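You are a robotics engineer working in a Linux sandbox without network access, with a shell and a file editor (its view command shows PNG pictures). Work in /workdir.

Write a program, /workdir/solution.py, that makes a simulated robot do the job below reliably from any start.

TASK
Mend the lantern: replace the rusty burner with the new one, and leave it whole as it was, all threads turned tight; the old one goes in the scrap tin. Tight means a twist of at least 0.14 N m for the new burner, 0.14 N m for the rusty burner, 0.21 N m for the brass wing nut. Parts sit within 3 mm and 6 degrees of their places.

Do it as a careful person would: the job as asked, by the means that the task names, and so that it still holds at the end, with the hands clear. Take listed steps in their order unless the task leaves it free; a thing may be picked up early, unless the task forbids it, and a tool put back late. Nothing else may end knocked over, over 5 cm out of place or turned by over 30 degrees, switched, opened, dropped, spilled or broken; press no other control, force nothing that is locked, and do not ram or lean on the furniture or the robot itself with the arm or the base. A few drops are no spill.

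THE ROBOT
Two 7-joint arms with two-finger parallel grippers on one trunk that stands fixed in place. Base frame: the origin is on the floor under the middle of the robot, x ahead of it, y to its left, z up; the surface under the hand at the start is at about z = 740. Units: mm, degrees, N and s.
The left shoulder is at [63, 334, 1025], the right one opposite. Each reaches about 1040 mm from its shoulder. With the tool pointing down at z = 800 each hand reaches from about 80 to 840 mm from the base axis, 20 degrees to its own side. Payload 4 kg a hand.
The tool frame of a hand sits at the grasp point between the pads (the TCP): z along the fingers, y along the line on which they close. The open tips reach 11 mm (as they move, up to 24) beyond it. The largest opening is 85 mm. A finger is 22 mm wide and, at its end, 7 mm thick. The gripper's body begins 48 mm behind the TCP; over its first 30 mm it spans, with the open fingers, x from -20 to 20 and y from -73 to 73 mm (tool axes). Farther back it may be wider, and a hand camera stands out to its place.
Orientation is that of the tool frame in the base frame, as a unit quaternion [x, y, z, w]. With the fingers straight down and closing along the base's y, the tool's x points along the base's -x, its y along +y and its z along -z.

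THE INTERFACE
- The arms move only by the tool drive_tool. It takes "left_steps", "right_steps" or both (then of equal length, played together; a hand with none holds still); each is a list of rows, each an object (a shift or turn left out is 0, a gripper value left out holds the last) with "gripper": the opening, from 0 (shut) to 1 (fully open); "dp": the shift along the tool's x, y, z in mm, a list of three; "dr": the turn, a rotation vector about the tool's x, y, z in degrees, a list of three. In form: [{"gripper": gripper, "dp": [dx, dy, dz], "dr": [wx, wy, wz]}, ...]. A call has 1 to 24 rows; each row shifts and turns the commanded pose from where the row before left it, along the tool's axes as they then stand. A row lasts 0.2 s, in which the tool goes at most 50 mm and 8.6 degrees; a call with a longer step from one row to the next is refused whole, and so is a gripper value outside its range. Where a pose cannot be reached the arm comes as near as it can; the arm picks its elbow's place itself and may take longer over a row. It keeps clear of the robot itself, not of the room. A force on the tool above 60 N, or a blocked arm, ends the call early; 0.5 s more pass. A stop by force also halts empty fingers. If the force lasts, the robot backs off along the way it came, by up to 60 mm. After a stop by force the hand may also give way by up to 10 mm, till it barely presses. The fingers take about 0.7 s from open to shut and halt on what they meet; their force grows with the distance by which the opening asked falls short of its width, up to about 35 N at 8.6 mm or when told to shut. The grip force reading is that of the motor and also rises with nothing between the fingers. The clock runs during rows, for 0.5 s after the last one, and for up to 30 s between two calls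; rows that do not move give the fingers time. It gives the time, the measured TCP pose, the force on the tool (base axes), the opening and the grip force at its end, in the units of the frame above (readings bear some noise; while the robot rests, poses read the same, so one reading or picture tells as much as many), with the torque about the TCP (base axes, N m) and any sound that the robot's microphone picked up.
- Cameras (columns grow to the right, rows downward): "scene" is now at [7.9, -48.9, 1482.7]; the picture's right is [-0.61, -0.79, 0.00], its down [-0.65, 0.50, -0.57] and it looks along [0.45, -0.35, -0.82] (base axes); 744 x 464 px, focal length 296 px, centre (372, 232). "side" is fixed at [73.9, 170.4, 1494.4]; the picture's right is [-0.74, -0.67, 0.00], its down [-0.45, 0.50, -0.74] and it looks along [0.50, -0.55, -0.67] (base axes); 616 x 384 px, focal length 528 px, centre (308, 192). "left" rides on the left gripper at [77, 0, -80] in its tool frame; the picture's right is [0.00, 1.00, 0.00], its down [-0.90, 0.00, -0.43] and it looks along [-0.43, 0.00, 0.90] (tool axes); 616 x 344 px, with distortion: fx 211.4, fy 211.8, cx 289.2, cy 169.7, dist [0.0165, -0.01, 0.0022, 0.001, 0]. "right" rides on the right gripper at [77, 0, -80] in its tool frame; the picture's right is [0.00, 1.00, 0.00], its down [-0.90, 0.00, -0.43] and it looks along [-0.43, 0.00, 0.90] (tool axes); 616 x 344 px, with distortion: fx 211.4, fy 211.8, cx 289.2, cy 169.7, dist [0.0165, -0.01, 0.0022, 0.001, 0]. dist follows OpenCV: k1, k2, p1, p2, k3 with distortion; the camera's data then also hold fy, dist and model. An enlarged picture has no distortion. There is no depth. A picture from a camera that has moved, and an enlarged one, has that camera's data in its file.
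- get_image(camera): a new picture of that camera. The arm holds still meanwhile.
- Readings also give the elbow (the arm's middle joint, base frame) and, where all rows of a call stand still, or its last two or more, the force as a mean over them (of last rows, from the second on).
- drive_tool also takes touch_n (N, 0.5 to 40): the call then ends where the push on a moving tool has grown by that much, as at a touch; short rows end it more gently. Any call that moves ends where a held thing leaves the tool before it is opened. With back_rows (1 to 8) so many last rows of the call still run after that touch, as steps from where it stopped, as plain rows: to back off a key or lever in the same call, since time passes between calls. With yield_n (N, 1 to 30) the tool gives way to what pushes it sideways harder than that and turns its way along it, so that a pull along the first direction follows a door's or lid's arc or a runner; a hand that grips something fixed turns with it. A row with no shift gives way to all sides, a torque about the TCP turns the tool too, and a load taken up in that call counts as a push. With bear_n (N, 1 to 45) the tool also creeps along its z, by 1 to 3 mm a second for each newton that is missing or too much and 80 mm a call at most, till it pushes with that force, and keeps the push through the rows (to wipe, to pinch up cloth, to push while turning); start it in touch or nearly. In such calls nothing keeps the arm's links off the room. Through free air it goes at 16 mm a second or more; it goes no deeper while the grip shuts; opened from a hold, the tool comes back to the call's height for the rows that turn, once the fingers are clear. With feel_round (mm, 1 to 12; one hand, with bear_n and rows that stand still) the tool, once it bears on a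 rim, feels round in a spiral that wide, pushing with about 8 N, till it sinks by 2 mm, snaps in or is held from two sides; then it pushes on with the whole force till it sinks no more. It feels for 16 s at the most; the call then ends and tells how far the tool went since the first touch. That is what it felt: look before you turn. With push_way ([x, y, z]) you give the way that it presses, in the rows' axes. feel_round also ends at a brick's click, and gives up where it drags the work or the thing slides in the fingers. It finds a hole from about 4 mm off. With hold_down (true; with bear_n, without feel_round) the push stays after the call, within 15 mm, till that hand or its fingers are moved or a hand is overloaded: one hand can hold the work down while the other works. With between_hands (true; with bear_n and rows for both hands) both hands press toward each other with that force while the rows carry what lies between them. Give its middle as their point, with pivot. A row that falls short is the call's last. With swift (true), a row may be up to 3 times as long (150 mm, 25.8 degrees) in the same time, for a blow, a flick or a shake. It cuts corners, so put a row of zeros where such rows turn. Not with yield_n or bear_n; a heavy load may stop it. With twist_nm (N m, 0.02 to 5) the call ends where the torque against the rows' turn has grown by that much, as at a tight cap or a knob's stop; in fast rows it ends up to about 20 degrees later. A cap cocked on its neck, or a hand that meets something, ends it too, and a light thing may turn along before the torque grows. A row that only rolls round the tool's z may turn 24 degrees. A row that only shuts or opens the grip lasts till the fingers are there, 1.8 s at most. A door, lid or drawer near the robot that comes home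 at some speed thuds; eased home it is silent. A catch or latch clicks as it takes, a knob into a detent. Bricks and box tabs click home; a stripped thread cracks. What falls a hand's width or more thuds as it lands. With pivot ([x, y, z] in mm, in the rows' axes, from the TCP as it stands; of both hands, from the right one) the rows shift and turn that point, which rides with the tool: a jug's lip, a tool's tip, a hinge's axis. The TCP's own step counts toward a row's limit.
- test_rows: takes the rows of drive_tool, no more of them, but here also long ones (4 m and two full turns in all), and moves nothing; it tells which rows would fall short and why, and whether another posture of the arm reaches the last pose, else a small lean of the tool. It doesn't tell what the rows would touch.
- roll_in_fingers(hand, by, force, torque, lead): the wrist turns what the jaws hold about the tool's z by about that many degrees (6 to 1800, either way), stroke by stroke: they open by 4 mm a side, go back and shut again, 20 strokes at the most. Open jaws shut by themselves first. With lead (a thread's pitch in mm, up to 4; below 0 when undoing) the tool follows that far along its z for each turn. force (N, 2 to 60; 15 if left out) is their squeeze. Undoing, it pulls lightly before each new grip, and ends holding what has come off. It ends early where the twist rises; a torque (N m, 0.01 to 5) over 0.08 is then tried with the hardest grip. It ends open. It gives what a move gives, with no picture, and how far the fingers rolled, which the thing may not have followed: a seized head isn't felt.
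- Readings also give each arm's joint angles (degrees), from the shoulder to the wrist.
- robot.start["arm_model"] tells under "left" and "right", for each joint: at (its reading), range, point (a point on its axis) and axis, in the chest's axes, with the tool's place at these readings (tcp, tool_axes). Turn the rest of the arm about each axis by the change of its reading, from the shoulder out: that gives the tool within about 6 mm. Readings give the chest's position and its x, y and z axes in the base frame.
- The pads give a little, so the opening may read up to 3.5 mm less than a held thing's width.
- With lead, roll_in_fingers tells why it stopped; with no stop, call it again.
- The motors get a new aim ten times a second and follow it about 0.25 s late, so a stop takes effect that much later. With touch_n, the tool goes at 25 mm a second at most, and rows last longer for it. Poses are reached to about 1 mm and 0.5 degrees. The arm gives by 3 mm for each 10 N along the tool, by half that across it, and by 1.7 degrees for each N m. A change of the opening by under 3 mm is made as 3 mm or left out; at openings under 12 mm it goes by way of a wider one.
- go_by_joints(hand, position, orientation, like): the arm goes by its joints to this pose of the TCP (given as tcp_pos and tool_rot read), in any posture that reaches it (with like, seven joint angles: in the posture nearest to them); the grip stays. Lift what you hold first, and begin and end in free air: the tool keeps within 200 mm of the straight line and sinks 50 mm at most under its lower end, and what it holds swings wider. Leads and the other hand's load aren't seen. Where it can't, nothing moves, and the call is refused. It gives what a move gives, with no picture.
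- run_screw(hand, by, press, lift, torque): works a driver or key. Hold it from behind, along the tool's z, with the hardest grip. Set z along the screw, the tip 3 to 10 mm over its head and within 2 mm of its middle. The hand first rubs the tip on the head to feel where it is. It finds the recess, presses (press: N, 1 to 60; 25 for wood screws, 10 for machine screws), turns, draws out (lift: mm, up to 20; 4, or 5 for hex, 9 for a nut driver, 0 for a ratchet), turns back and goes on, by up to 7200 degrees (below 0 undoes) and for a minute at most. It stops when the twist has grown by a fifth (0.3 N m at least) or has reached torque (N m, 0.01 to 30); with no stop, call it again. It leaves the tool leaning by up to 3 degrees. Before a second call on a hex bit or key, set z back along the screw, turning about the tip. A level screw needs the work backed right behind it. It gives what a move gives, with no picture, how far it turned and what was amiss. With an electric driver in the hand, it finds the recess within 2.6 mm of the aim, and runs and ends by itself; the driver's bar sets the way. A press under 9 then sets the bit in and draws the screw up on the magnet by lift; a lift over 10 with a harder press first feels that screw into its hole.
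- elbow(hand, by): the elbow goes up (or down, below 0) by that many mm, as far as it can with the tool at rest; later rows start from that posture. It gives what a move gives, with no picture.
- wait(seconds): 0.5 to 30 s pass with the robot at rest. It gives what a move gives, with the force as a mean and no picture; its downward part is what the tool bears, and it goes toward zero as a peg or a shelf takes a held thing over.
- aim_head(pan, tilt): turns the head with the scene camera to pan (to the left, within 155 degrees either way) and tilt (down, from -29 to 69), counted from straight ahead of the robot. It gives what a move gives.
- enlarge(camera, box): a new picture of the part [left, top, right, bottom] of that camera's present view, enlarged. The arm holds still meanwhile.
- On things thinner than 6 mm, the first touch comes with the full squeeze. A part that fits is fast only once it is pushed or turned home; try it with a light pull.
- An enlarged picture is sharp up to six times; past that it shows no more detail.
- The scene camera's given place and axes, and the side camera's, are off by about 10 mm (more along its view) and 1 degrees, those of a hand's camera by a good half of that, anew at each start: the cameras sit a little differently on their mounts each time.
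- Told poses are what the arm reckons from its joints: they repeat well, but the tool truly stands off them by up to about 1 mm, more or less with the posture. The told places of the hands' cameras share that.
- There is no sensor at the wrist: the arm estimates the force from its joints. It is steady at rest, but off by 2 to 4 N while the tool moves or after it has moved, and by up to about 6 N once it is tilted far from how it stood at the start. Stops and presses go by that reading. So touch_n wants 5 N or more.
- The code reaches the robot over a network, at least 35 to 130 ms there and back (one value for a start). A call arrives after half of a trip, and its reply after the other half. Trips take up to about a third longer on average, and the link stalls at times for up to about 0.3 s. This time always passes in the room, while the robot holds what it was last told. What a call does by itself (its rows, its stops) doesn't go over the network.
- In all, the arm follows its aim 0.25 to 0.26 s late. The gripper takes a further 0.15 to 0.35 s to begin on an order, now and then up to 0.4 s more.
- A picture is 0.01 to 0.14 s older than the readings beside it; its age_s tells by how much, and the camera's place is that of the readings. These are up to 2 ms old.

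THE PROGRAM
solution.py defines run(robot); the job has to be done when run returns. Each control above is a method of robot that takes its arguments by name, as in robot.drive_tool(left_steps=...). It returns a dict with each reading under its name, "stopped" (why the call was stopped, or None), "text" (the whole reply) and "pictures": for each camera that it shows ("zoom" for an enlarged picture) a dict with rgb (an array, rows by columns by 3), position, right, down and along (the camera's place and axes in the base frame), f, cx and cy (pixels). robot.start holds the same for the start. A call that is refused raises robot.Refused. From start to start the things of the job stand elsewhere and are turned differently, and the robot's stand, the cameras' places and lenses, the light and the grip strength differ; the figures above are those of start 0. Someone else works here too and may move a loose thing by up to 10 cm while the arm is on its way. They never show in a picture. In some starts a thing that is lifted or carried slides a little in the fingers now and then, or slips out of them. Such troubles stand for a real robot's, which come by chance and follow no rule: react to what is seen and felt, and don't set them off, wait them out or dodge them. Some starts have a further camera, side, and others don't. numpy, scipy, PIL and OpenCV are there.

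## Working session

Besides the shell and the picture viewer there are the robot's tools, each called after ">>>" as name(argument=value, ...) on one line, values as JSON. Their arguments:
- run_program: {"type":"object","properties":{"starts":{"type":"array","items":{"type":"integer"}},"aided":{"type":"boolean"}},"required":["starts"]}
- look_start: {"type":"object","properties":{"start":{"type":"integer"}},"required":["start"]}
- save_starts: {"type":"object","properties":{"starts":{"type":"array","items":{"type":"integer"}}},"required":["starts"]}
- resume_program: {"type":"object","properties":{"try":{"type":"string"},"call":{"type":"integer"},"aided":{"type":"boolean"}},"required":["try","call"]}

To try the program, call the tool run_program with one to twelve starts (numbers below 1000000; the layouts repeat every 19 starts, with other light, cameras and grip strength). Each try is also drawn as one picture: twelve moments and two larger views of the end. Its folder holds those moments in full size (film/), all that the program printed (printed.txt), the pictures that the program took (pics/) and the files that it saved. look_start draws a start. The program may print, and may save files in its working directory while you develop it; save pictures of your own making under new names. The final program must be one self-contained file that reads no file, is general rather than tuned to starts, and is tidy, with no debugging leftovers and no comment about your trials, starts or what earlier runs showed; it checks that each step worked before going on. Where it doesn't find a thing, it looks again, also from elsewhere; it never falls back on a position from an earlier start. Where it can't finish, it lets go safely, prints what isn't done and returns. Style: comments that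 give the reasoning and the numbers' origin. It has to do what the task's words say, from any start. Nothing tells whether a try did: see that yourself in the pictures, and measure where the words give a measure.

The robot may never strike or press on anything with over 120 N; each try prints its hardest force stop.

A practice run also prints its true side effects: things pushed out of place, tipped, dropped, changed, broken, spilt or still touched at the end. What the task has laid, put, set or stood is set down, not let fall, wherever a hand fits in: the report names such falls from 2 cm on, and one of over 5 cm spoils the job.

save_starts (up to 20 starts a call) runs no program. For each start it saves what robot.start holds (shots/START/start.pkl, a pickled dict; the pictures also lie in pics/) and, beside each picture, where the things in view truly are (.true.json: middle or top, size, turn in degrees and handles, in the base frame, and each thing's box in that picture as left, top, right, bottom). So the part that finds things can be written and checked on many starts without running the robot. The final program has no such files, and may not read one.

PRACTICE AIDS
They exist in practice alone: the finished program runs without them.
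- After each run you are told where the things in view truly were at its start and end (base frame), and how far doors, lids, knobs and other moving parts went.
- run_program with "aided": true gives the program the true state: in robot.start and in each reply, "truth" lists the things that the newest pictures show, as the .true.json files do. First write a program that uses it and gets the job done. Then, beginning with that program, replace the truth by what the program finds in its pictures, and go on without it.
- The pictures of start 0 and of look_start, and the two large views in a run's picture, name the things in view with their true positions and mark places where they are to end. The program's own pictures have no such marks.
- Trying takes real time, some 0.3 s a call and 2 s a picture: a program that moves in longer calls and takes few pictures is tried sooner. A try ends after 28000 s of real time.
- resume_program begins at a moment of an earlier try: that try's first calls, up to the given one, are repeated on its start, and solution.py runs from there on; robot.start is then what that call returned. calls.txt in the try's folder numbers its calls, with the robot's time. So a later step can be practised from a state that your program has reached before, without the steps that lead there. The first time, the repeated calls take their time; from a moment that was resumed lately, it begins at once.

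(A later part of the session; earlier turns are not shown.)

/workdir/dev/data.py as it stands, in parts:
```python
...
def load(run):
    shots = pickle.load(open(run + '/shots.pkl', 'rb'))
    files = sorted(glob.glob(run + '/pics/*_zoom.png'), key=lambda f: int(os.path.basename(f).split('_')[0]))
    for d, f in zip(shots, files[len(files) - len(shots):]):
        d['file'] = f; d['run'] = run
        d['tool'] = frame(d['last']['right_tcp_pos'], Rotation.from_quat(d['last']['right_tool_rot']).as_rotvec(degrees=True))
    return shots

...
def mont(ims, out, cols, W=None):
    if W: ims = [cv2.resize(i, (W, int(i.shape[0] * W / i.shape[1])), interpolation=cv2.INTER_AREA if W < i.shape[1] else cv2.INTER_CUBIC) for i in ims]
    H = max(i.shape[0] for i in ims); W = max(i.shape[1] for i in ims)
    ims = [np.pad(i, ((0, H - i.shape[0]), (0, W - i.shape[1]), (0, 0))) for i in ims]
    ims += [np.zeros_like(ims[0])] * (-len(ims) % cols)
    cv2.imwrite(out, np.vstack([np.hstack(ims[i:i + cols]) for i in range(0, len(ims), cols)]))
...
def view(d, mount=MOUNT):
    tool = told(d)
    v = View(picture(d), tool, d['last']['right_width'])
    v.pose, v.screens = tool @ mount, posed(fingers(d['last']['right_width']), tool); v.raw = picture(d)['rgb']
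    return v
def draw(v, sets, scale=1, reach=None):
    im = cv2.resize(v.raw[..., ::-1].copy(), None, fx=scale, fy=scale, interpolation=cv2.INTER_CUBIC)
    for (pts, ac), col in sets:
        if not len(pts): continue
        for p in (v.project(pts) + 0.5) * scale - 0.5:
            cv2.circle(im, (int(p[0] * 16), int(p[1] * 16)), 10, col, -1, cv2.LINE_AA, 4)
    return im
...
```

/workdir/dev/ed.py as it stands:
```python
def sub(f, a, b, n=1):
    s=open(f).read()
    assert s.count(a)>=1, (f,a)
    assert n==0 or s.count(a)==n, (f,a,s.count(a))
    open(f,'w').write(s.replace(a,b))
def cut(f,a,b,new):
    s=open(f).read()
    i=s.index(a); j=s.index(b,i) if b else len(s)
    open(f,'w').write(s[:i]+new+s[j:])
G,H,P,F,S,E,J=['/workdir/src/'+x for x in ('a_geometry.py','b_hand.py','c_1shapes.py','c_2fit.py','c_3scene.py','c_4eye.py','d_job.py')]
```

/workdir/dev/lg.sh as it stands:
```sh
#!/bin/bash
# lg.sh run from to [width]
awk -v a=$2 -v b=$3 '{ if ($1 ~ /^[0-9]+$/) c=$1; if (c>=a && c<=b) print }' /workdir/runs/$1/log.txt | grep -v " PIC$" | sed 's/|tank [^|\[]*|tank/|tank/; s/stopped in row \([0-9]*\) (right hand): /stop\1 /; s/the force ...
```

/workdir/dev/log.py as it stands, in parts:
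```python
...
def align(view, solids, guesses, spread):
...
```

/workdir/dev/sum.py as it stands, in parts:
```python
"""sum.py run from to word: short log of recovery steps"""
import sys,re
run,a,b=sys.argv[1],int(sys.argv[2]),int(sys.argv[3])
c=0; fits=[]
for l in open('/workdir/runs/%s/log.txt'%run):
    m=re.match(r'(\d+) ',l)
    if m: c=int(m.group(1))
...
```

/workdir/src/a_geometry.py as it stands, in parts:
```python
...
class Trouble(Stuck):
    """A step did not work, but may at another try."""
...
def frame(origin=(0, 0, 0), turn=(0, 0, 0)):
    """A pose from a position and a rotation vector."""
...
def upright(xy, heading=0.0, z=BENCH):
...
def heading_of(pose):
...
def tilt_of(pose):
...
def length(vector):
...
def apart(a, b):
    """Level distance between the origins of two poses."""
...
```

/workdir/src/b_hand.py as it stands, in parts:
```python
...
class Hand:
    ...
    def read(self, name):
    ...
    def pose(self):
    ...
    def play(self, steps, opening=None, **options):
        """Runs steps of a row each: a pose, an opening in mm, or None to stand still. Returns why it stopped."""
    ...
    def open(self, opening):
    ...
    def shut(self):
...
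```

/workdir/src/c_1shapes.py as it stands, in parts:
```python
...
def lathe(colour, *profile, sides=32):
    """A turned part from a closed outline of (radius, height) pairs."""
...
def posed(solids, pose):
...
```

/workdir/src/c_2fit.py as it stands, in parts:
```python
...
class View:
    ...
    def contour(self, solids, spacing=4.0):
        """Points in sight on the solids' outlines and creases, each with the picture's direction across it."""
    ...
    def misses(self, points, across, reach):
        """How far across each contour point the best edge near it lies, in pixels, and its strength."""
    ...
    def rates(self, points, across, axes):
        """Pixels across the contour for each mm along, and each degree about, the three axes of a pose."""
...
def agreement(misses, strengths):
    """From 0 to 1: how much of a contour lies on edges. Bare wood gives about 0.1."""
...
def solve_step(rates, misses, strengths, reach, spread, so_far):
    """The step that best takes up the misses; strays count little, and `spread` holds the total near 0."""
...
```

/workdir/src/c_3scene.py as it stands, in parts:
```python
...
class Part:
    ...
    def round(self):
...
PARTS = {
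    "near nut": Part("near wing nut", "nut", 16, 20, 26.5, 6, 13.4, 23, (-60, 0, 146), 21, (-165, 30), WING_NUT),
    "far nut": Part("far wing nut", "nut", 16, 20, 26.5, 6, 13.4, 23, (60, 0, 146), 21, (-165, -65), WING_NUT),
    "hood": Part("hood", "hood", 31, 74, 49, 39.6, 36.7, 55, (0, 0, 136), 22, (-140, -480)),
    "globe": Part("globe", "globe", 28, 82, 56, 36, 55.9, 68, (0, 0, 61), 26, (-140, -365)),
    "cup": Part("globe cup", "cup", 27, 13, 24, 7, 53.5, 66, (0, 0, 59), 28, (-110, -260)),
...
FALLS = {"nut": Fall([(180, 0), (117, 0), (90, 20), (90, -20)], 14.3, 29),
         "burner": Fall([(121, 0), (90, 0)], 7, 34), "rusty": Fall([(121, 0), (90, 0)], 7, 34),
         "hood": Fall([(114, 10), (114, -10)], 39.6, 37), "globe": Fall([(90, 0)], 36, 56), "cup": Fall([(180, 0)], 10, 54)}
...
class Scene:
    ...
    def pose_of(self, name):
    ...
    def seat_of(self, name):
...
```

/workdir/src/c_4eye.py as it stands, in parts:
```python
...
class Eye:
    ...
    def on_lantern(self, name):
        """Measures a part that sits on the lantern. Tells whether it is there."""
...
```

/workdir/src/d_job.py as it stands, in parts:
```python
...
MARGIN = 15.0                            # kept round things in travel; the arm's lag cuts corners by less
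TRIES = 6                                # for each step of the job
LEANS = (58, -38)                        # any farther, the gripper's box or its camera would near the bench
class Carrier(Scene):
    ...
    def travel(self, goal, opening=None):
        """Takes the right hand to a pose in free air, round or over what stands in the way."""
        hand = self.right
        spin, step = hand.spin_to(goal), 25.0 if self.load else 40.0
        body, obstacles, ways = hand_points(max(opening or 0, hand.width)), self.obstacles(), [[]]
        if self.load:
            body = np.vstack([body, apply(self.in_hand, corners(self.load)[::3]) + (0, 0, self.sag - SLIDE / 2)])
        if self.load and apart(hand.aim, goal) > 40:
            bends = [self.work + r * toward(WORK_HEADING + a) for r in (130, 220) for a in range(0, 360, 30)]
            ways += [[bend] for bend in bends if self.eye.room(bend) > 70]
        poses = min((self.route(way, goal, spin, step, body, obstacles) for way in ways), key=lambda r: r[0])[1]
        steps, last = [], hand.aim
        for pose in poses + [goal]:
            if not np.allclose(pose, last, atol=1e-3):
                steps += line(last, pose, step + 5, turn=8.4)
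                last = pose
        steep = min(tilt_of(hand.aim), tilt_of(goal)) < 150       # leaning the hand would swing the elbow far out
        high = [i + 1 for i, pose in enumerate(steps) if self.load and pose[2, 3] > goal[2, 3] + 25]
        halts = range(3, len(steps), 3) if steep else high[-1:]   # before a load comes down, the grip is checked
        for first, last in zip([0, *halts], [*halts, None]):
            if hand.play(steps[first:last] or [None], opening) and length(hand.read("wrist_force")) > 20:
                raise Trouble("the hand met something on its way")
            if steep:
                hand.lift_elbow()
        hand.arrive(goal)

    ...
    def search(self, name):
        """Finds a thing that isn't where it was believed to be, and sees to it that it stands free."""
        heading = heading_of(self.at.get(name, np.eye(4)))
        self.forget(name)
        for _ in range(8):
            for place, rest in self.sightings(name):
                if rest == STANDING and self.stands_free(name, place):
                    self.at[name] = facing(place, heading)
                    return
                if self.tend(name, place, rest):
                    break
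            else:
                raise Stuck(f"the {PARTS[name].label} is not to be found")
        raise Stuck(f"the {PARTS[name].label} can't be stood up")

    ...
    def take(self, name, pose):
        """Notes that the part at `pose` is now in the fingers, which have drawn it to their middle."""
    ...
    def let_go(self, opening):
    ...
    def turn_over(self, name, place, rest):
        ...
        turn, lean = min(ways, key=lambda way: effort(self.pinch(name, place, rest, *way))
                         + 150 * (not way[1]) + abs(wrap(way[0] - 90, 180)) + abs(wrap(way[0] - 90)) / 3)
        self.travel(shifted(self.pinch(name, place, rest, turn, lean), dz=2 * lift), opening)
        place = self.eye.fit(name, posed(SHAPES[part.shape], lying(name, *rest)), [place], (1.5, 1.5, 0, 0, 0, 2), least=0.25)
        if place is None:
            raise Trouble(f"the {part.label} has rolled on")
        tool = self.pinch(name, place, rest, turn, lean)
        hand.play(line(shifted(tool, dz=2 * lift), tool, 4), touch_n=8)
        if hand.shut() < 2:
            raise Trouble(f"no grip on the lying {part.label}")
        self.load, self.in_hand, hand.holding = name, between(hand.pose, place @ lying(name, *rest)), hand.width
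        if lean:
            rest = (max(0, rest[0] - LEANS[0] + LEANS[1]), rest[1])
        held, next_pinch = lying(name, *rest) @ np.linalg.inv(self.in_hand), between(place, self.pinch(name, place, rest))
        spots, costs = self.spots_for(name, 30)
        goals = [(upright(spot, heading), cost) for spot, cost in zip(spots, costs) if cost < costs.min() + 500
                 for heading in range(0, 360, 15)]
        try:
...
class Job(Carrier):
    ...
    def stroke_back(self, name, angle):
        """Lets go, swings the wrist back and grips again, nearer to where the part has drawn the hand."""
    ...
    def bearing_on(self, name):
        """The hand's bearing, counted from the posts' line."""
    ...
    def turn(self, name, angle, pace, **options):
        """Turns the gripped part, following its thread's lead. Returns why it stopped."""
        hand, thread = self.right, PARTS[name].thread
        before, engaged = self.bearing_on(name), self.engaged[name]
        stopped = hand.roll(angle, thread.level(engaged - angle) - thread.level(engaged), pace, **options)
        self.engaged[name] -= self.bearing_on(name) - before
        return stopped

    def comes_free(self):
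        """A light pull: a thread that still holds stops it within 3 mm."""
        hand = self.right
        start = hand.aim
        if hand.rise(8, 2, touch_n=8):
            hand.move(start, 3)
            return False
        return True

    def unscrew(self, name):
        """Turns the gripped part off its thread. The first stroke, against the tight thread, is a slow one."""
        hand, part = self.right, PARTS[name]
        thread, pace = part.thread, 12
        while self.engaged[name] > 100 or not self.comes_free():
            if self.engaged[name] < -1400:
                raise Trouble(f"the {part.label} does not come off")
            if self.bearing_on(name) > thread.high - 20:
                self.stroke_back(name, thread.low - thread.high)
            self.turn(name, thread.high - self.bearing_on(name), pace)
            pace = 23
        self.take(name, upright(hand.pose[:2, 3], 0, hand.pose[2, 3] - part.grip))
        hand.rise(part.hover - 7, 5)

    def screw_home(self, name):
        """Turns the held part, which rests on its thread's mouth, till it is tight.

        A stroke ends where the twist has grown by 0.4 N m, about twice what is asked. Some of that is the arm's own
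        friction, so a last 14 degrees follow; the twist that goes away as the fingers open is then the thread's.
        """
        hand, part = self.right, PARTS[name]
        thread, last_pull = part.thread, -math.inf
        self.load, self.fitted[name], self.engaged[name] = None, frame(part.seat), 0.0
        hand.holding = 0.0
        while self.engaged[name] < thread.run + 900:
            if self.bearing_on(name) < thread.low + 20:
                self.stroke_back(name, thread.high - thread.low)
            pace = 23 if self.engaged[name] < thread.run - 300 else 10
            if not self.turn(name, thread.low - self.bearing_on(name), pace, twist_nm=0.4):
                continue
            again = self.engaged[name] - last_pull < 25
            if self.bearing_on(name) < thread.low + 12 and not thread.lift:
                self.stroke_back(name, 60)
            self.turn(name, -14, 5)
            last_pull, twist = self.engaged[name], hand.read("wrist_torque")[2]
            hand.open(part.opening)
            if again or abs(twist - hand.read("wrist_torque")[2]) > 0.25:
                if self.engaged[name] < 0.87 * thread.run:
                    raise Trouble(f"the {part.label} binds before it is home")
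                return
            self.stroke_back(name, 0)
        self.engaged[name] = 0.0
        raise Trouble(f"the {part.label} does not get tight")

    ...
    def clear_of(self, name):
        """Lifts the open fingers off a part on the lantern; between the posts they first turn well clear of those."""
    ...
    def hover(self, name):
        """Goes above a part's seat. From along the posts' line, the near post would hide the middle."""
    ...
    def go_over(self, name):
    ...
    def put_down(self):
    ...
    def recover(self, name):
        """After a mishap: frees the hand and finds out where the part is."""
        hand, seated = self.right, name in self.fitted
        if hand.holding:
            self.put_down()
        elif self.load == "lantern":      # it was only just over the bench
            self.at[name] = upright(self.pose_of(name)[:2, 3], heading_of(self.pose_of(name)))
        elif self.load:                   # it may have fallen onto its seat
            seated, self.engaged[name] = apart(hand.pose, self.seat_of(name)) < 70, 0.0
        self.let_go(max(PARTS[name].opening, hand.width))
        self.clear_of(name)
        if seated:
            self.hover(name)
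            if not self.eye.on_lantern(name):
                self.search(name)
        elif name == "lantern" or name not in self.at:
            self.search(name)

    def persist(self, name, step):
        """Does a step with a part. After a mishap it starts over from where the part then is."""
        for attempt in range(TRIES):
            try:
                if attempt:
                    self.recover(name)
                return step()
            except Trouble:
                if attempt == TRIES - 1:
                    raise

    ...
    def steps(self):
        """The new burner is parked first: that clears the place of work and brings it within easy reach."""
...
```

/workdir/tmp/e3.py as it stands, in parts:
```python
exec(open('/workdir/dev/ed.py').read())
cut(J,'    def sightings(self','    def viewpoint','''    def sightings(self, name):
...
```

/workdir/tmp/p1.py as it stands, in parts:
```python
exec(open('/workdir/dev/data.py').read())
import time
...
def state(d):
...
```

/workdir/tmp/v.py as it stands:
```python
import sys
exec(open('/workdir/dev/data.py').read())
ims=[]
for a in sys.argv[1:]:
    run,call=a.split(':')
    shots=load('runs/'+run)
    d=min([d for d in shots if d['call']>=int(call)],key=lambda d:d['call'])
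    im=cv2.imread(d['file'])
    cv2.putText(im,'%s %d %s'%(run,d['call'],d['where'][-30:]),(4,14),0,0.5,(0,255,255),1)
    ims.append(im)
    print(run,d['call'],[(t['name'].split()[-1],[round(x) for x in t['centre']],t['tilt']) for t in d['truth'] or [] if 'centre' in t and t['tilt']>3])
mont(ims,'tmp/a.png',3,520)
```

View /workdir/runs/052_start61/film.png

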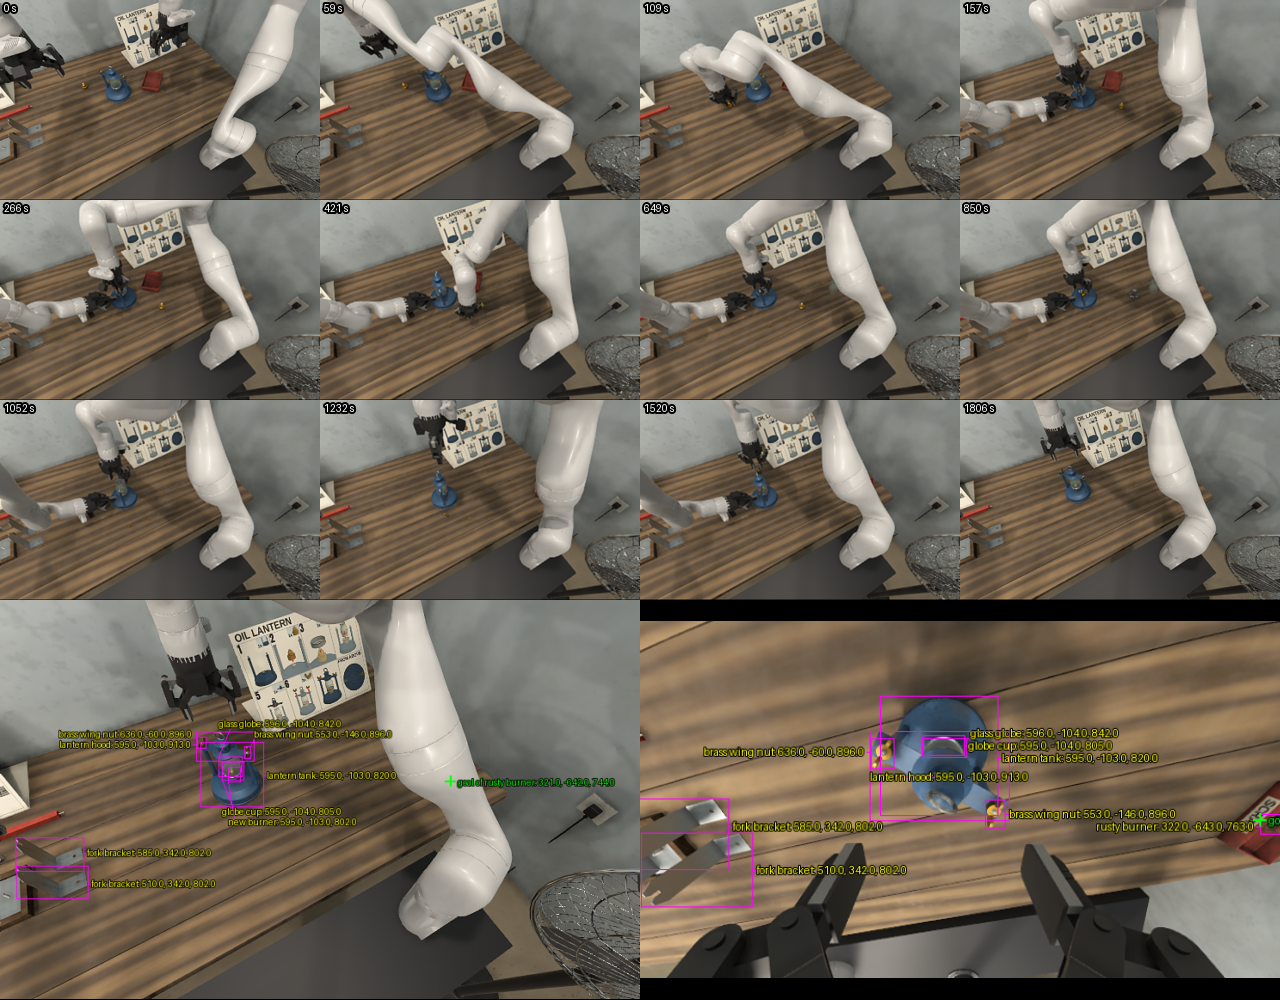

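```bash
cd /workdir; python - <<'E'
exec(open('/workdir/dev/data.py').read())
last=None
for d in load('runs/052_start61'):
    t=[t for t in d['truth'] or [] if 'tin' in t['name'] and 'centre' in t]
    if t and (last is None or length(np.subtract(t[0]['centre'],last))>3):
        last=t[0]['centre']; print(d['call'],d['where'],last,t[0]['yaw'],'believed',d['at'].get('tin',np.zeros((4,4)))[:2,3].round())
E
dev/lg.sh 052_start61 773 799 170 | grep -v "# fit"
```

```text
4 survey/look_round [564.0, -305.0, 757.0] 140.0 believed [0. 0.]
214 recover/search/sightings [559.0, -303.0, 757.0] 144.0 believed [ 564. -306.]
227 recover/search/sightings [574.0, -579.0, 757.0] 75.0 believed [ 564. -306.]
259 recover/search/sightings [409.0, -561.0, 757.0] 93.0 believed [ 564. -306.]
270 park/set_down/in_hand [321.0, -642.0, 757.0] 142.0 believed [ 564. -306.]
773 t1511 refit/put_on R11 [597.9 -137.8 916.1] b132 F[-1 -2 3] Tz-0.05 w14.0 J-42,32,74,91 e-339,1307 L32 |nut 598 -138 901 y-49 t0 |tank 541 -119 820 y162 t0 
   # TROUBLE refit/put_on: ('the part slipped out of the fingers',)
774 t1512 recover/let_go/open R1 [597.6 -137.6 915.3] b132 F[-1 1 1] Tz0.09 w22.8 J-42,32,74,91 e-339,1307 L32 |nut 598 -138 901 y-49 t0 |tank 541 -119 820 y162 t0 
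775 t1514 recover/clear_of R3 [598.0 -137.4 943.2] b132 F[-1 0 0] Tz-0.08 w22.8 J-43,31,78,92 e-337,1315 L32 |nut 598 -138 901 y-49 t0 |tank 541 -119 820 y162 t0 
776 t1515 recover/hover/lift_elbow Relbow [597.6 -137.2 942.5] b132 F[-0 -0 1] Tz0.01 w22.8 J-19,13,74,103 e-285,1340 L32 |nut 598 -138 901 y-49 t0 |tank 541 -119 820 y16
777 t1520 recover/hover/travel R19 [598.0 -138.4 938.8] b-18 F[-1 0 1] Tz-0.08 w22.8 J17,-12,73,-30 e-205,1342 L32 |nut 598 -138 901 y-49 t0 |tank 541 -119 820 y162 t0 
779 t1522 go_over/hover/lift_elbow Relbow [598.0 -138.1 939.2] b-18 F[-1 0 1] Tz-0.07 w22.8 J17,-12,73,-30 e-205,1342 L33 |nut 598 -138 901 y-49 t0 |tank 541 -119 820 y16
780 t1524 go_over/hover/travel R3 [598.0 -137.5 939.5] b-18 F[-1 0 2] Tz0.05 w22.8 J17,-12,73,-30 e-205,1343 L33 |nut 598 -138 901 y-49 t0 |tank 541 -119 820 y162 t0 
783 t1528 take_off R7 [597.8 -137.8 939.0] b132 F[-1 1 1] Tz0.03 w22.8 J-63,47,84,83 e-377,1275 L33 |nut 598 -138 901 y-49 t0 |tank 541 -119 820 y162 t0 
784 t1528 take_off/close_on R1 [597.6 -137.4 943.9] b131 F[-0 0 1] Tz-0.11 w22.8 J-63,46,84,83 e-376,1278 L32 |nut 598 -138 901 y-49 t0 |tank 541 -119 820 y162 t0 
785 t1530 take_off/close_on R6 [597.7 -136.6 916.7] b131 F[-1 1 1] Tz-0.06 w22.8 J-62,48,81,82 e-378,1269 L32 |nut 598 -138 901 y-49 t0 |tank 541 -119 820 y162 t0 
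786 t1532 take_off/close_on/shut R1 [597.4 -136.7 916.6] b131 F[-1 -0 1] Tz-0.03 w14.0 J-62,48,81,82 e-378,1269 L33 |nut 598 -138 901 y-49 t0 |tank 541 -119 820 y162 t0 
787 t1533 take_off/unscrew/comes_free R4 [597.4 -136.7 916.6] b131 F[-0 1 2] Tz0.10 w14.0 J-62,47,81,82 e-378,1269 L32 |nut 598 -138 901 y-49 t0 |tank 541 -119 820 y162 t
788 t1534 take_off/unscrew/comes_free R1 [597.4 -136.7 916.6] b131 F[0 2 2] Tz0.09 w14.0 J-62,47,81,82 e-378,1269 L33 |nut 598 -138 901 y-49 t0 |tank 541 -119 820 y162 t0
789 t1539 take_off/unscrew/stroke_back R16 [597.2 -137.0 917.2] b-49 F[-2 -2 1] Tz-0.08 w14.0 J71,-52,85,-34 e-65,1256 L33 |nut 598 -138 901 y-49 t0 |tank 541 -119 820 y1
790 t1541 take_off/unscrew/turn R16 [600.0 -133.8 917.2] b1 F[-1 -1 1] Tz0.01 w12.8 J62,-45,80,11 e-87,1280 L-1 |nut 601 -134 901 y-22 t0 |tank 543 -152 820 y-162 t0 ['st
791 t1543 take_off/unscrew/comes_free R4 [600.3 -133.3 925.0] b1 F[-2 0 -4] Tz-0.11 w12.8 J62,-44,81,10 e-89,1284 L-0 |nut 601 -133 909 y-21 t4 |tank 549 -151 824 y-161 t
792 t1544 take_off/unscrew R3 [599.9 -133.4 939.1] b1 F[-1 1 -3] Tz-0.10 w13.2 J62,-43,83,10 e-93,1289 L-0 |nut 600 -133 923 y-20 t11 |tank 560 -154 832 y-159 t11 ['stops
793 t1548 refit/put_on/travel R19 [597.7 -136.8 946.2] b132 F[-2 2 4] Tz-0.07 w13.2 J33,-23,77,128 e-168,1331 L-0 |nut 598 -137 930 y111 t14 |tank 602 -158 820 y-122 t0 [
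794 t1549 put_on/travel/arrive R1 [597.7 -136.8 946.1] b132 F[-2 2 8] Tz-0.09 w13.2 J33,-23,77,128 e-169,1332 L-0 |nut 598 -137 929 y111 t14 |tank 602 -158 820 y-122 t0 [
795 t1550 put_on/travel/arrive R1 [597.6 -136.9 946.1] b132 F[-3 3 12] Tz-0.10 w13.2 J33,-23,77,128 e-172,1333 L-0 |nut 598 -137 929 y111 t14 |tank 602 -158 820 y-122 t0 
796 t1551 put_on/travel/arrive R1 [597.9 -136.8 946.0] b131 F[-2 4 14] Tz0.02 w13.2 J33,-23,77,127 e-170,1332 L-0 |nut 598 -137 929 y110 t14 |tank 602 -158 820 y-122 t0 [
   # TROUBLE refit/put_on: ('the far wing nut has shifted in the fingers',)
798 t1554 park/set_down/travel R18 [561.4 -182.4 942.3] b96 F[0 1 -0] Tz-0.08 w12.8 J43,-27,67,102 e-171,1363 L-1 |nut 562 -182 927 y74 t3 |tank 566 -206 820 y-119 t0 ['s
   # TROUBLE set_down/travel/call: ('drive_tool was refused (row 1 steps farther than a row can; nothing moved)',)
799 t1558 park/set_down/travel R14 [408.2 -179.4 823.2] b6 F[-1 0 0] Tz0.05 w12.8 J62,-50,48,33 e-78,1339 L-2 |nut 409 -179 807 y-15 t0 |tank 553 -229 820 y-116 t0 ['stop
```

```bash
cd /workdir; for r in "051_start55 705 735" "052_start60 512 540" "052_start62 558 575"; do dev/lg.sh $r 150 | grep "unscrew\|TROUBLE" | cut -c1-140 | head -7; echo; done; cat runs/04[189]_*/log.txt runs/05*/log.txt | grep "travel R\|travel/arrive R" | grep -o "stopped in row [0-9]* ([a-z]* hand): .\{0,50\}" | sed 's/row [0-9]*//' | sort | uniq -c; cat runs/04[189]_*/log.txt runs/05*/log.txt | grep "/turn R" | grep -o " L-\?[0-9]* " | sort | uniq -c | sort -k2.2n | head -12
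```

```text
   # TROUBLE refit/put_on: ('the part slipped out of the fingers',)
719 t1436 take_off/unscrew/comes_free R4 [599.6 -162.3 925.0] b-42 F[0 0 -2] Tz0.08 w14.0 J21,-14,70,-49 e-205,1342 L32 |nut 600 -162 908 y1
720 t1437 take_off/unscrew R3 [599.8 -162.1 939.5] b-42 F[0 0 -1] Tz0.17 w14.0 J21,-14,72,-50 e-207,1346 L32 |nut 600 -162 923 y138 t0 |tank

   # TROUBLE refit/put_on: ('the part slipped out of the fingers',)
526 t1050 take_off/unscrew/comes_free R4 [599.6 -163.7 924.4] b133 F[0 1 -1] Tz0.16 w14.0 J-64,47,82,85 e-400,1272 L32 |nut 599 -164 908 y13
527 t1051 take_off/unscrew R3 [600.2 -163.8 938.2] b133 F[-0 0 -0] Tz0.25 w14.0 J-64,47,83,86 e-398,1277 L32 |nut 600 -164 922 y133 t0 |tank

   # TROUBLE refit/put_on: ('the part slipped out of the fingers',)

      1 stopped in  (right hand): the force on the tool passed its limit at 60 N (th
      1 stopped in  (right hand): the force on the tool passed its limit at 91 N (th
     12 stopped in  (right hand): the held thing left the tool; the commanded pose i
      1  L-1 
    107  L30 
    146  L33 
   1408  L31 
   1708  L32 
```

```bash
cd /workdir; cat > tmp/c3.py <<'E'
name = 'far nut'
self.engaged[name] = 0.0
hand.holding = 0.0
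def show(tag, r):
    t = [x for x in self.right.link.last.get('truth', []) if 'centre' in x and ('nut' in x['name'] or 'tank' in x['name'])]
    print(tag, str(r)[-60:], 'Tz %.2f' % hand.read('wrist_torque')[2], 'b %.0f' % heading_of(hand.pose), [(x['centre'], x['yaw'], x['tilt']) for x in t][:3])
show('start', None)
show('undo', self.turn(name, 60, 5, twist_nm=0.3))
show('back', self.turn(name, -60, 10, twist_nm=0.3))
self.stroke_back(name, 180)
show('in', self.turn(name, -170, 15, twist_nm=0.4))
show('undo', self.turn(name, 170, 10, twist_nm=0.4))
print(self.comes_free())
self.stroke_back(name, -180)
show('undo', self.turn(name, 170, 10, twist_nm=0.4))
print(self.comes_free())
E
python dev/mk.py real runs/052_start61 789 tmp/c3.py
```

```text
(no output)
```

>>> resume_program(try="052_start61", call=789, aided=true)

```text
start 61: the program ran to its end; ended at 1570 s after 10 calls; force stops 0; side effects: scrap tin was pushed out of place; lantern tank is still touched; lantern nut0 is still touched; picture: runs/053_start61/film.png
truly, at the start (base frame, mm): lantern tank middle [595.0, -103.0, 820.0], turned -135.0 degrees; globe cup middle [595.0, -103.0, 805.0], turned -135.0 degrees; glass globe middle [595.0, -103.0, 842.0], turned -135.0 degrees; lantern hood middle [595.0, -103.0, 913.0], turned -135.0 degrees; new burner middle [725.0, 55.0, 759.0], turned -63.0 degrees; brass wing nut middle [637.0, -60.0, 896.0], turned -135.0 degrees; brass wing nut middle [553.0, -146.0, 896.0], turned -135.0 degrees; rusty burner middle [595.0, -103.0, 802.0], turned -135.0 degrees; scrap tin top [564.0, -305.0, 744.0], turned 140.0 degrees; scrap tin middle [564.0, -305.0, 757.0], turned 140.0 degrees; fork bracket middle [510.0, 342.0, 802.0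], turned -90.0 degrees; fork bracket middle [585.0, 342.0, 802.0], turned -90.0 degrees
truly, at the end (base frame, mm): lantern tank middle [541.0, -121.0, 820.0], turned 165.0 degrees; globe cup middle [542.0, -122.0, 805.0], turned -166.0 degrees; glass globe middle [541.0, -122.0, 842.0], turned -122.0 degrees; lantern hood middle [541.0, -122.0, 913.0], turned -15.0 degrees; new burner middle [541.0, -121.0, 802.0], turned 166.0 degrees; brass wing nut middle [600.0, -138.0, 909.0], turned 66.0 degrees; brass wing nut middle [483.0, -106.0, 896.0], turned 85.0 degrees; rusty burner middle [322.0, -643.0, 763.0], turned -66.0 degrees; lantern leaflet middle [838.0, -457.0, 873.0], turned -85.0 degrees; fork bracket middle [510.0, 342.0, 802.0], turned -90.0 degrees; fork bracket middle [585.0, 342.0, 802.0], turned -90.0 degrees
start None Tz -0.08 b -49 [([541.0, -119.0, 820.0], 162.0, 0), ([598.0, -138.0, 901.0], -49.0, 0), ([484.0, -100.0, 896.0], 82.0, 0)]
undo the amount asked; the commanded pose is now the measured one Tz -0.04 b -22 [([541.0, -121.0, 820.0], 166.0, 0), ([599.0, -136.0, 901.0], -46.0, 0), ([483.0, -106.0, 896.0], 86.0, 0)]
back None Tz -0.08 b -82 [([541.0, -121.0, 820.0], 166.0, 0), ([599.0, -136.0, 901.0], -104.0, 0), ([483.0, -106.0, 896.0], 86.0, 0)]
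in None Tz -0.01 b -72 [([541.0, -121.0, 820.0], 166.0, 0), ([600.0, -136.0, 900.0], 86.0, 0), ([483.0, -106.0, 896.0], 86.0, 0)]
undo None Tz -0.03 b 98 [([541.0, -121.0, 820.0], 166.0, 0), ([600.0, -136.0, 901.0], -104.0, 0), ([483.0, -106.0, 896.0], 86.0, 0)]
False
undo None Tz -0.11 b 88 [([541.0, -121.0, 820.0], 165.0, 0), ([599.0, -137.0, 901.0], 66.0, 0), ([483.0, -106.0, 896.0], 85.0, 0)]
True
```

```bash
cd /workdir; cat > tmp/e4.py <<'E'
exec(open('/workdir/dev/ed.py').read())
sub(J,'''        self.engaged[name] -= self.bearing_on(name) - before
        return stopped
''','''        self.engaged[name] -= self.bearing_on(name) - before
        if self.left.read("wrist_force")[2] < 15:
            raise Trouble("the lantern has slipped from under the left hand")
        return stopped

    def stroke(self, name, way, pace, **options):
        """Turns the part IN or OUT as far as the wrist may, after swinging back if it is there already."""
        thread = PARTS[name].thread
        start, end = (thread.low, thread.high)[::way]
        if (end - self.bearing_on(name)) * way < 20:
            self.stroke_back(name, start - end)
        return self.turn(name, end - self.bearing_on(name), pace, **options)
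''')
cut(J,'''        thread, pace = part.thread, 12
''','''        self.take(name, upright(hand.pose[:2, 3], 0''','''        free, pace = self.engaged[name] < 200 and self.comes_free(), 12
        while not free and self.engaged[name] < 200:  # a thread that has barely caught can't be turned back
            if self.stroke(name, IN, pace, twist_nm=0.4):
                break
        while not free:
            if self.engaged[name] < -1400:
                raise Trouble(f"the {part.label} does not come off")
            self.stroke(name, OUT, pace)
            free, pace = self.engaged[name] < 100 and self.comes_free(), 23
''')
sub(J,'''            if self.bearing_on(name) < thread.low + 20:
                self.stroke_back(name, thread.high - thread.low)
            pace = 23 if self.engaged[name] < thread.run - 300 else 10
            if not self.turn(name, thread.low - self.bearing_on(name), pace, twist_nm=0.4):
''','''            if not self.stroke(name, IN, 23 if self.engaged[name] < thread.run - 300 else 10, twist_nm=0.4):
''')
sub(J,'''TRIES = 6 ''','''IN, OUT = -1, 1                          # the ways a thread is turned, seen from above
TRIES = 6 ''')
sub(J,'''            if hand.play(steps[first:last] or [None], opening) and length(hand.read("wrist_force")) > 20:
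                raise Trouble("the hand met something on its way")''','''            if hand.play(steps[first:last] or [None], opening):
                raise Trouble("the hand was stopped on its way")''')
sub(J,'''        if hand.shut() < 2:
            raise Trouble(f"no grip on the lying {part.label}")''','''        if not 2 < hand.shut() < (FALLS[part.shape].width + 2 if turn % 180 == 90 else opening):    # or it has caught more
            hand.open(opening)
            raise Trouble(f"no grip on the lying {part.label}")''')
cut(J,'''        hand, seated = self.right, name in self.fitted''','''    def persist''','''        hand = self.right
        over_seat = self.load and not hand.holding and apart(hand.pose, self.seat_of(name)) < 70
        if hand.holding:
            self.put_down()
        elif self.load == "lantern":      # it was only just over the bench
            self.at[name] = upright(self.pose_of(name)[:2, 3], heading_of(self.pose_of(name)))
        self.let_go(max(PARTS[name].opening, hand.width))
        self.clear_of(name)
        if name in self.fitted:
            self.go_over(name)
            if self.eye.on_lantern(name):
                return
        elif over_seat:                   # it may have fallen onto its seat
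            self.hover(name)
            if self.eye.on_lantern(name):
                self.engaged[name] = 0.0
                return
        if name == "lantern" or name not in self.at:
            self.search(name)

''')
sub(J,'''over_seat = self.load and not hand.holding and''','''over_seat = self.load not in (None, "lantern") and not hand.holding and''')
E
python tmp/e4.py; python dev/sum.py 052_start57 364 470 'shut$|open$' | cut -c1-150 | head -50
```

```text
   # TROUBLE park/set_down/travel: ('the part slipped out of the fingers',)
365 recover/let_go/open 522 -191 864 b-45 w65.9 |tank 544 -147 820 y-19 t0 
   fit on_lantern 0.14 @ 542.1 -147.1 err 42.1 57.9 h23.5 (t132 z737)
   fit at_rest 0.20 0.17 @ 505.1 -197.7 err 5.1 7.3 h42.0 (t132 z737)
411 tend/fetch/shut 500 -204 788 b45 w52.5 |cup 499 -205 764 y-44 t133 
   # TROUBLE search/tend/fetch: ('the part slipped out of the fingers',)
413 lay_down/let_go/open 500 -204 809 b45 w30.9 |cup 500 -206 763 y-42 t139 
   fit at_rest 0.23 0.15 @ 504.3 -199.7 err 4.3 6.3 h42.0 (t139 z738)
   fit at_rest 0.23 0.19 @ 505.0 -200.2 err 5.0 5.8 h42.0 (t139 z738)
451 tend/fetch/shut 493 -219 764 b60 w53.5 |cup 501 -206 763 y-42 t138 
464 lay_down/let_go/open 481 -300 760 b-0 w69.5 |cup 494 -297 746 y-100 t180 
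   fit at_rest 0.23 0.32 @ 493.5 -298.4 err -0.5 -1.4 h-90.0 (t180 z740)
```

```bash
cd /workdir; python dev/sum.py 052_start58 735 870 'shut$' | cut -c1-150 | head -60; python tmp/v.py 052_start57:372 052_start57:440 052_start57:700 052_start58:740 052_start58:800 052_start58:866
```

```text
   # TROUBLE refit/put_on/travel: ('the part slipped out of the fingers',)
   fit on_lantern 0.16 @ 544.7 -148.0 err 54.7 121.0 h-24.5 (t180 z740)
   fit at_rest 0.32 0.31 @ 488.4 -269.1 err -1.6 -0.1 h-10.0 (t180 z740)
   fit on_bench 0.58 @ 545.3 -147.6 err -0.7 -0.6 h0.5 (t0 z740)
   fit on_bench 0.30 @ 488.7 -268.9 err -1.3 0.1 h-10.0 (t180 z740)
   fit at_rest 0.32 0.31 @ 488.5 -269.3 err -1.5 -0.3 h-10.0 (t180 z740)
   fit on_bench 0.30 @ 488.9 -268.8 err -1.1 0.2 h-10.0 (t180 z740)
   fit at_rest 0.32 0.32 @ 488.5 -269.0 err -1.5 -0.0 h-10.0 (t180 z740)
   fit on_bench 0.31 @ 488.7 -268.9 err -1.3 0.1 h-10.0 (t180 z740)
   fit at_rest 0.25 0.32 @ 489.1 -269.0 err -0.9 0.0 h-9.9 (t180 z740)
   fit at_rest 0.31 0.33 @ 489.2 -269.8 err -0.8 -0.8 h49.9 (t180 z740)
   fit on_bench 0.30 @ 488.9 -268.9 err -1.1 0.1 h-10.0 (t180 z740)
   fit at_rest 0.32 0.32 @ 488.6 -269.2 err -1.4 -0.2 h-10.0 (t180 z740)
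   fit on_bench 0.31 @ 488.8 -268.7 err -1.2 0.3 h-10.0 (t180 z740)
   fit at_rest 0.32 0.32 @ 488.5 -269.3 err -1.5 -0.3 h-10.0 (t180 z740)
   fit on_bench 0.30 @ 488.6 -268.9 err -1.4 0.1 h-10.0 (t180 z740)
   fit at_rest 0.32 0.32 @ 488.7 -269.0 err -1.3 -0.0 h-10.0 (t180 z740)
   # TROUBLE pick_up: ('could not grip the globe cup',)
   fit on_bench 0.59 @ 545.1 -147.8 err -0.9 -0.8 h0.3 (t0 z740)
   fit on_bench 0.58 @ 545.2 -147.6 err -0.8 -0.6 h0.5 (t0 z740)
   fit on_bench 0.59 @ 546.1 -148.8 err -0.9 0.2 h-0.1 (t0 z740)
   fit on_bench 0.30 @ 488.9 -268.8 err -1.1 0.2 h-10.0 (t180 z740)
   fit at_rest 0.31 0.32 @ 489.1 -269.4 err -0.9 -0.4 h-69.5 (t180 z740)
   fit on_bench 0.31 @ 488.7 -268.6 err -1.3 0.4 h-10.0 (t180 z740)
   fit at_rest 0.32 0.32 @ 488.6 -269.4 err -1.4 -0.4 h-10.0 (t180 z740)
   fit on_bench 0.30 @ 489.0 -268.9 err -1.0 0.1 h-10.0 (t180 z740)
   fit at_rest 0.32 0.31 @ 488.5 -269.1 err -1.5 -0.1 h-10.0 (t180 z740)
   fit on_bench 0.31 @ 489.1 -269.2 err -0.9 -0.2 h-10.0 (t180 z740)
   fit at_rest 0.33 0.32 @ 488.6 -269.5 err -1.4 -0.5 h-10.0 (t180 z740)
   fit on_bench 0.31 @ 488.8 -268.9 err -1.2 0.1 h-10.0 (t180 z740)
863 pick_up/close_on/shut 489 -268 763 b-75 w54.0 |cup 490 -269 747 y-170 t180 
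   fit in_hand 0.27 @ 546.4 -149.3 err -0.6 -0.3 h-84.3 (t180 z837)
   # TROUBLE refit/put_on: ('the globe cup has shifted in the fingers',)
052_start57 372 [('cup', [500, -205, 764], 132)]
052_start57 441 [('cup', [500, -206, 763], 139)]
052_start57 702 [('cup', [483, -300, 746], 180)]
052_start58 740 [('cup', [490, -269, 746], 180)]
052_start58 800 [('cup', [490, -269, 746], 180)]
052_start58 866 [('cup', [547, -149, 843], 180)]
```

View /workdir/tmp/a.png

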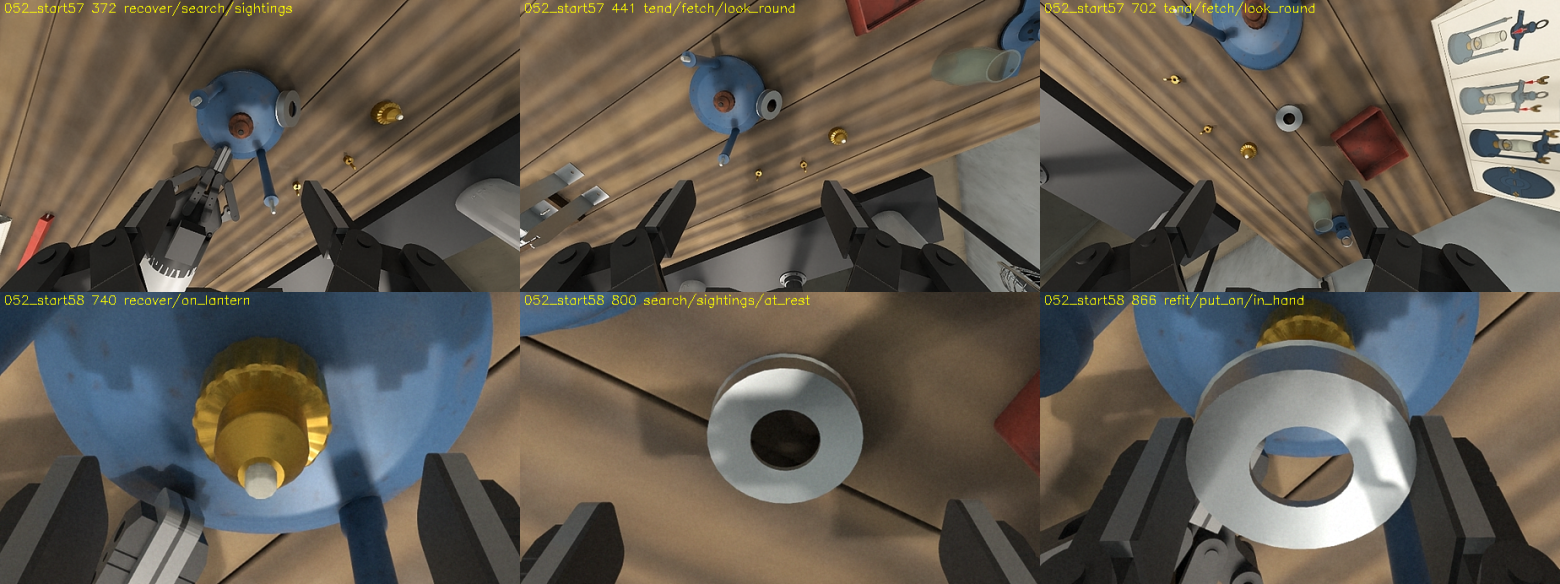

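```bash
cd /workdir; cat > tmp/cup.py <<'E'
exec(open('/workdir/tmp/p1.py').read().split("if __name__")[0])
items=[]
for run in sorted(glob.glob('runs/052_*')):
    n={0:0,180:0}; prev=None
    for d in load(run):
        if not d['fits'] or d['fits'][0][0]!='cup' or not d['truth']: continue
        t=[t for t in d['truth'] if 'cup' in t['name']]
        if not t: continue
        t=t[0]; kind=d['where'].split('/')[-1]
        if t['tilt'] not in (0,180) or kind not in ('on_bench','at_rest','in_hand'): continue
        if n[t['tilt']]>=(2 if t['tilt']==0 else 40) or (prev==(kind,tuple(t['centre']))): continue
        if length(d['fits'][0][1][:2,3]-t['centre'][:2])>6: continue
        prev=(kind,tuple(t['centre']))
        if t['tilt']==180 and sum(1 for i in items if i[3]==(run,kind,tuple(t['centre'])))>0: continue
        n[t['tilt']]+=1
        v=view(d,d['mount'])
        items.append((v,frame(t['centre'],(t['tilt'],0,0))@frame((0,0,-6.2)),kind,(run,kind,tuple(t['centre']))))
        if kind!='in_hand': items[-1][1][2,3]=740+12.3*(t['tilt']==180)
print(len(items),sum(tilt_of(i[1])>90 for i in items),t['size'])
def shape(p):
    rh,th,r0,r1,z1,r2,z2,r3,r4=p
    return [lathe('steel',(rh,0),(r0,0),(r1,z1),(r2,z2),(r3,z2),(r4,th),(rh,th))]
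def rate(p,ret=False):
    s=shape(p); out=[]
    for v,pose,kind,_ in items:
        pts,ac=v.contour(posed(s,pose)); tot=np.zeros(6); sp=np.array([1,1,1.0*(kind=='in_hand'),0,0,0])
        for reach in (4,2):
            q=pose@frame(tot[:3]); pts,ac=v.contour(posed(s,q)); m,st=v.misses(pts,ac,reach)
            tot=tot+solve_step(v.rates(pts,ac,q),m,st,reach,sp,tot)
        q=pose@frame(tot[:3]); pts,ac=v.contour(posed(s,q)); out.append((agreement(*v.misses(pts,ac,2)),q))
    if ret: return out
    r=np.array([o[0] for o in out]); up=np.array([tilt_of(i[1])<90 for i in items])
    return r[up].mean(),r[~up].mean()
if __name__=='__main__':
    p=np.array([12,1.3,24.1,27.3,10,26.7,12.3,24.6,24.7]); best=rate(p); print(best)
    for it in range(3):
        for i in range(len(p)):
            for st in ((-1.2,1.2,-.6,.6) if it==0 else (-.3,.3)):
                q=p.copy(); q[i]+=st; r=rate(q)
                if sum(r)>sum(best): p,best=q,r
        print(p.round(1),np.round(best,3),flush=True)
    o=rate(p,True)
    k=[i for i in range(len(items)) if tilt_of(items[i][1])>90][:4]+[0,1]
    mont([draw(items[i][0],[(items[i][0].contour(posed(shape(p),o[i][1]),7),(0,0,255))]) for i in k],'tmp/a.png',3,520)
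E
timeout 550 python tmp/cup.py
```

```text
25 11 [54.0, 54.0, 13.0]
(np.float64(0.44248684448857484), np.float64(0.2791705254956827))
[12.   1.3 25.9 26.7  9.4 26.7 12.3 24.6 24.7] [0.427 0.447]
[12.   1.6 26.2 27.   9.4 27.  12.3 24.6 24.7] [0.444 0.567]
[12.   1.9 26.5 27.3  9.7 27.3 12.3 24.6 24.7] [0.488 0.7  ]
```

View /workdir/tmp/a.png

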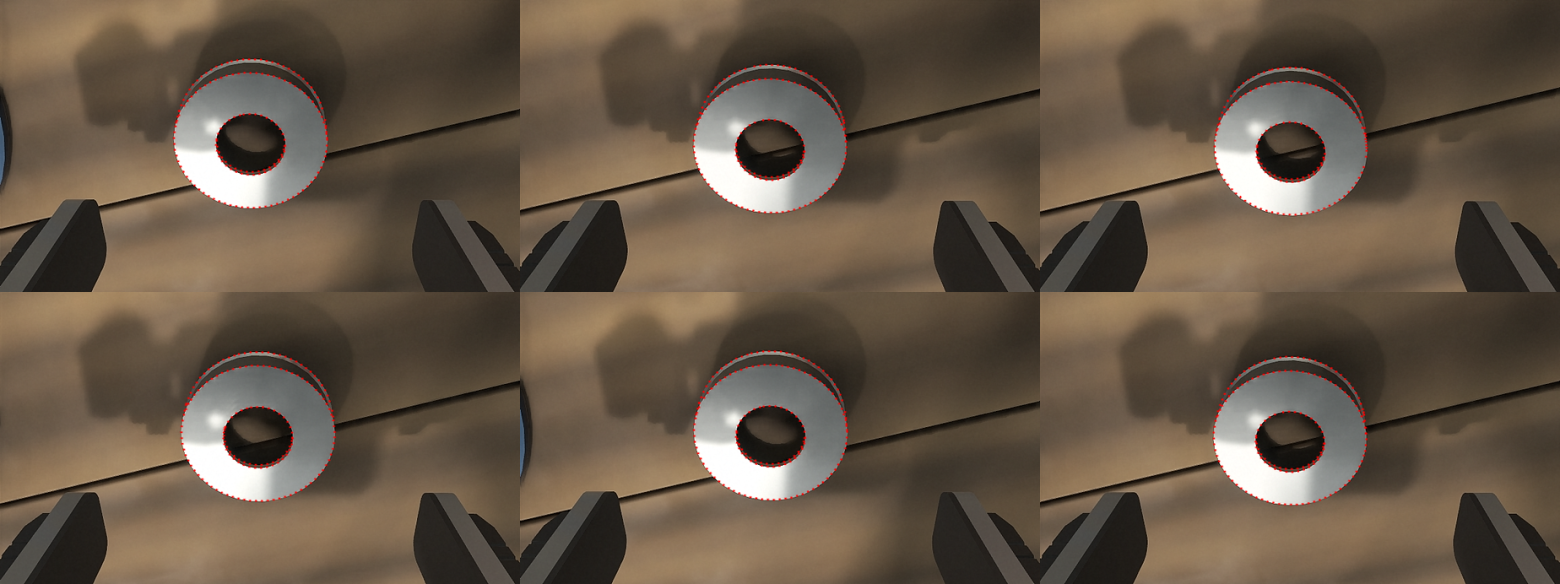

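```bash
cd /workdir; cat > tmp/cup2.py <<'E'
exec(open('/workdir/tmp/cup.py').read().split("if __name__")[0])
p=np.array([12.,1.9,26.5,27.3,9.7,27.3,12.3,24.6,24.7]); best=rate(p)
for it in range(4):
    for i in range(len(p)):
        for st in ((-.3,.3) if it<2 else (-.15,.15)):
            q=p.copy(); q[i]+=st; r=rate(q)
            if 1.5*r[0]+r[1]>1.5*best[0]+best[1]: p,best=q,r
    print(p.round(2),np.round(best,3),flush=True)
s=shape(p)
for v,pose,kind,key in items:
    flip=pose@frame((0,0,p[6]),(180,0,0))
    print(kind[:4],int(tilt_of(pose)),'%.2f %.2f'%tuple(align(v,s,[g],(2,2,1.0*(kind=='in_hand'),0,0,0))[1] for g in (pose,flip)),end='; ')
o=rate(p,True)
k=[i for i in range(len(items)) if tilt_of(items[i][1])<90][:6]
mont([draw(items[i][0],[(items[i][0].contour(posed(shape(p),o[i][1]),7),(0,0,255))]) for i in k],'tmp/a.png',3,520)
E
timeout 550 python tmp/cup2.py
```

```text
Traceback (most recent call last):
  File "/workdir/tmp/cup2.py", line 1, in <module>
    exec(open('/workdir/tmp/cup.py').read().split("if __name__")[0])
    ~~~~^^^^^^^^^^^^^^^^^^^^^^^^^^^^^^^^^^^^^^^^^^^^^^^^^^^^^^^^^^^^
  File "<string>", line 1
    exec(open('/workdir/tmp/p1.py').read().split("
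                                                 ^
SyntaxError: unterminated string literal (detected at line 1)
```

```bash
cd /workdir; python - <<'E'
s=open('tmp/p1.py').read().split("if __name__")[0]
open('dev/state.py','w').write(s)
s=open('tmp/cup.py').read().split('\n',1)[1].split("if __name__")[0]
t=open('tmp/cup2.py').read().split('\n',1)[1]
open('tmp/cup2.py','w').write("exec(open('/workdir/dev/state.py').read())\n"+s+t)
E
timeout 550 python tmp/cup2.py
```

```text
25 11 [54.0, 54.0, 13.0]
[12.   1.9 26.5 27.   9.4 27.3 12.  24.6 24.4] [0.498 0.694]
[12.   1.9 26.5 27.   9.1 27.3 12.  24.6 24.4] [0.499 0.694]
[12.    1.9  26.5  26.85  8.95 27.45 12.   24.6  24.55] [0.499 0.704]
[12.    1.75 26.65 27.    8.8  27.45 12.   24.6  24.55] [0.498 0.714]
at_r 180 0.75 0.21; at_r 180 0.74 0.21; at_r 180 0.74 0.23; at_r 180 0.75 0.21; at_r 180 0.74 0.23; in_h 0 0.52 0.37; on_b 0 0.50 0.34; at_r 180 0.72 0.23; on_b 180 0.70 0.23; in_h 180 0.66 0.25; in_h 180 0.69 0.26; in_h 180 0.66 0.26; in_h 180 0.69 0.27; on_b 0 0.45 0.33; in_h 0 0.54 0.39; in_h 0 0.49 0.38; on_b 0 0.41 0.36; on_b 0 0.49 0.33; in_h 0 0.52 0.41; on_b 0 0.50 0.34; in_h 0 0.54 0.40; at_r 0 0.46 0.35; on_b 0 0.46 0.34; on_b 0 0.51 0.39; in_h 0 0.56 0.41; 
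```

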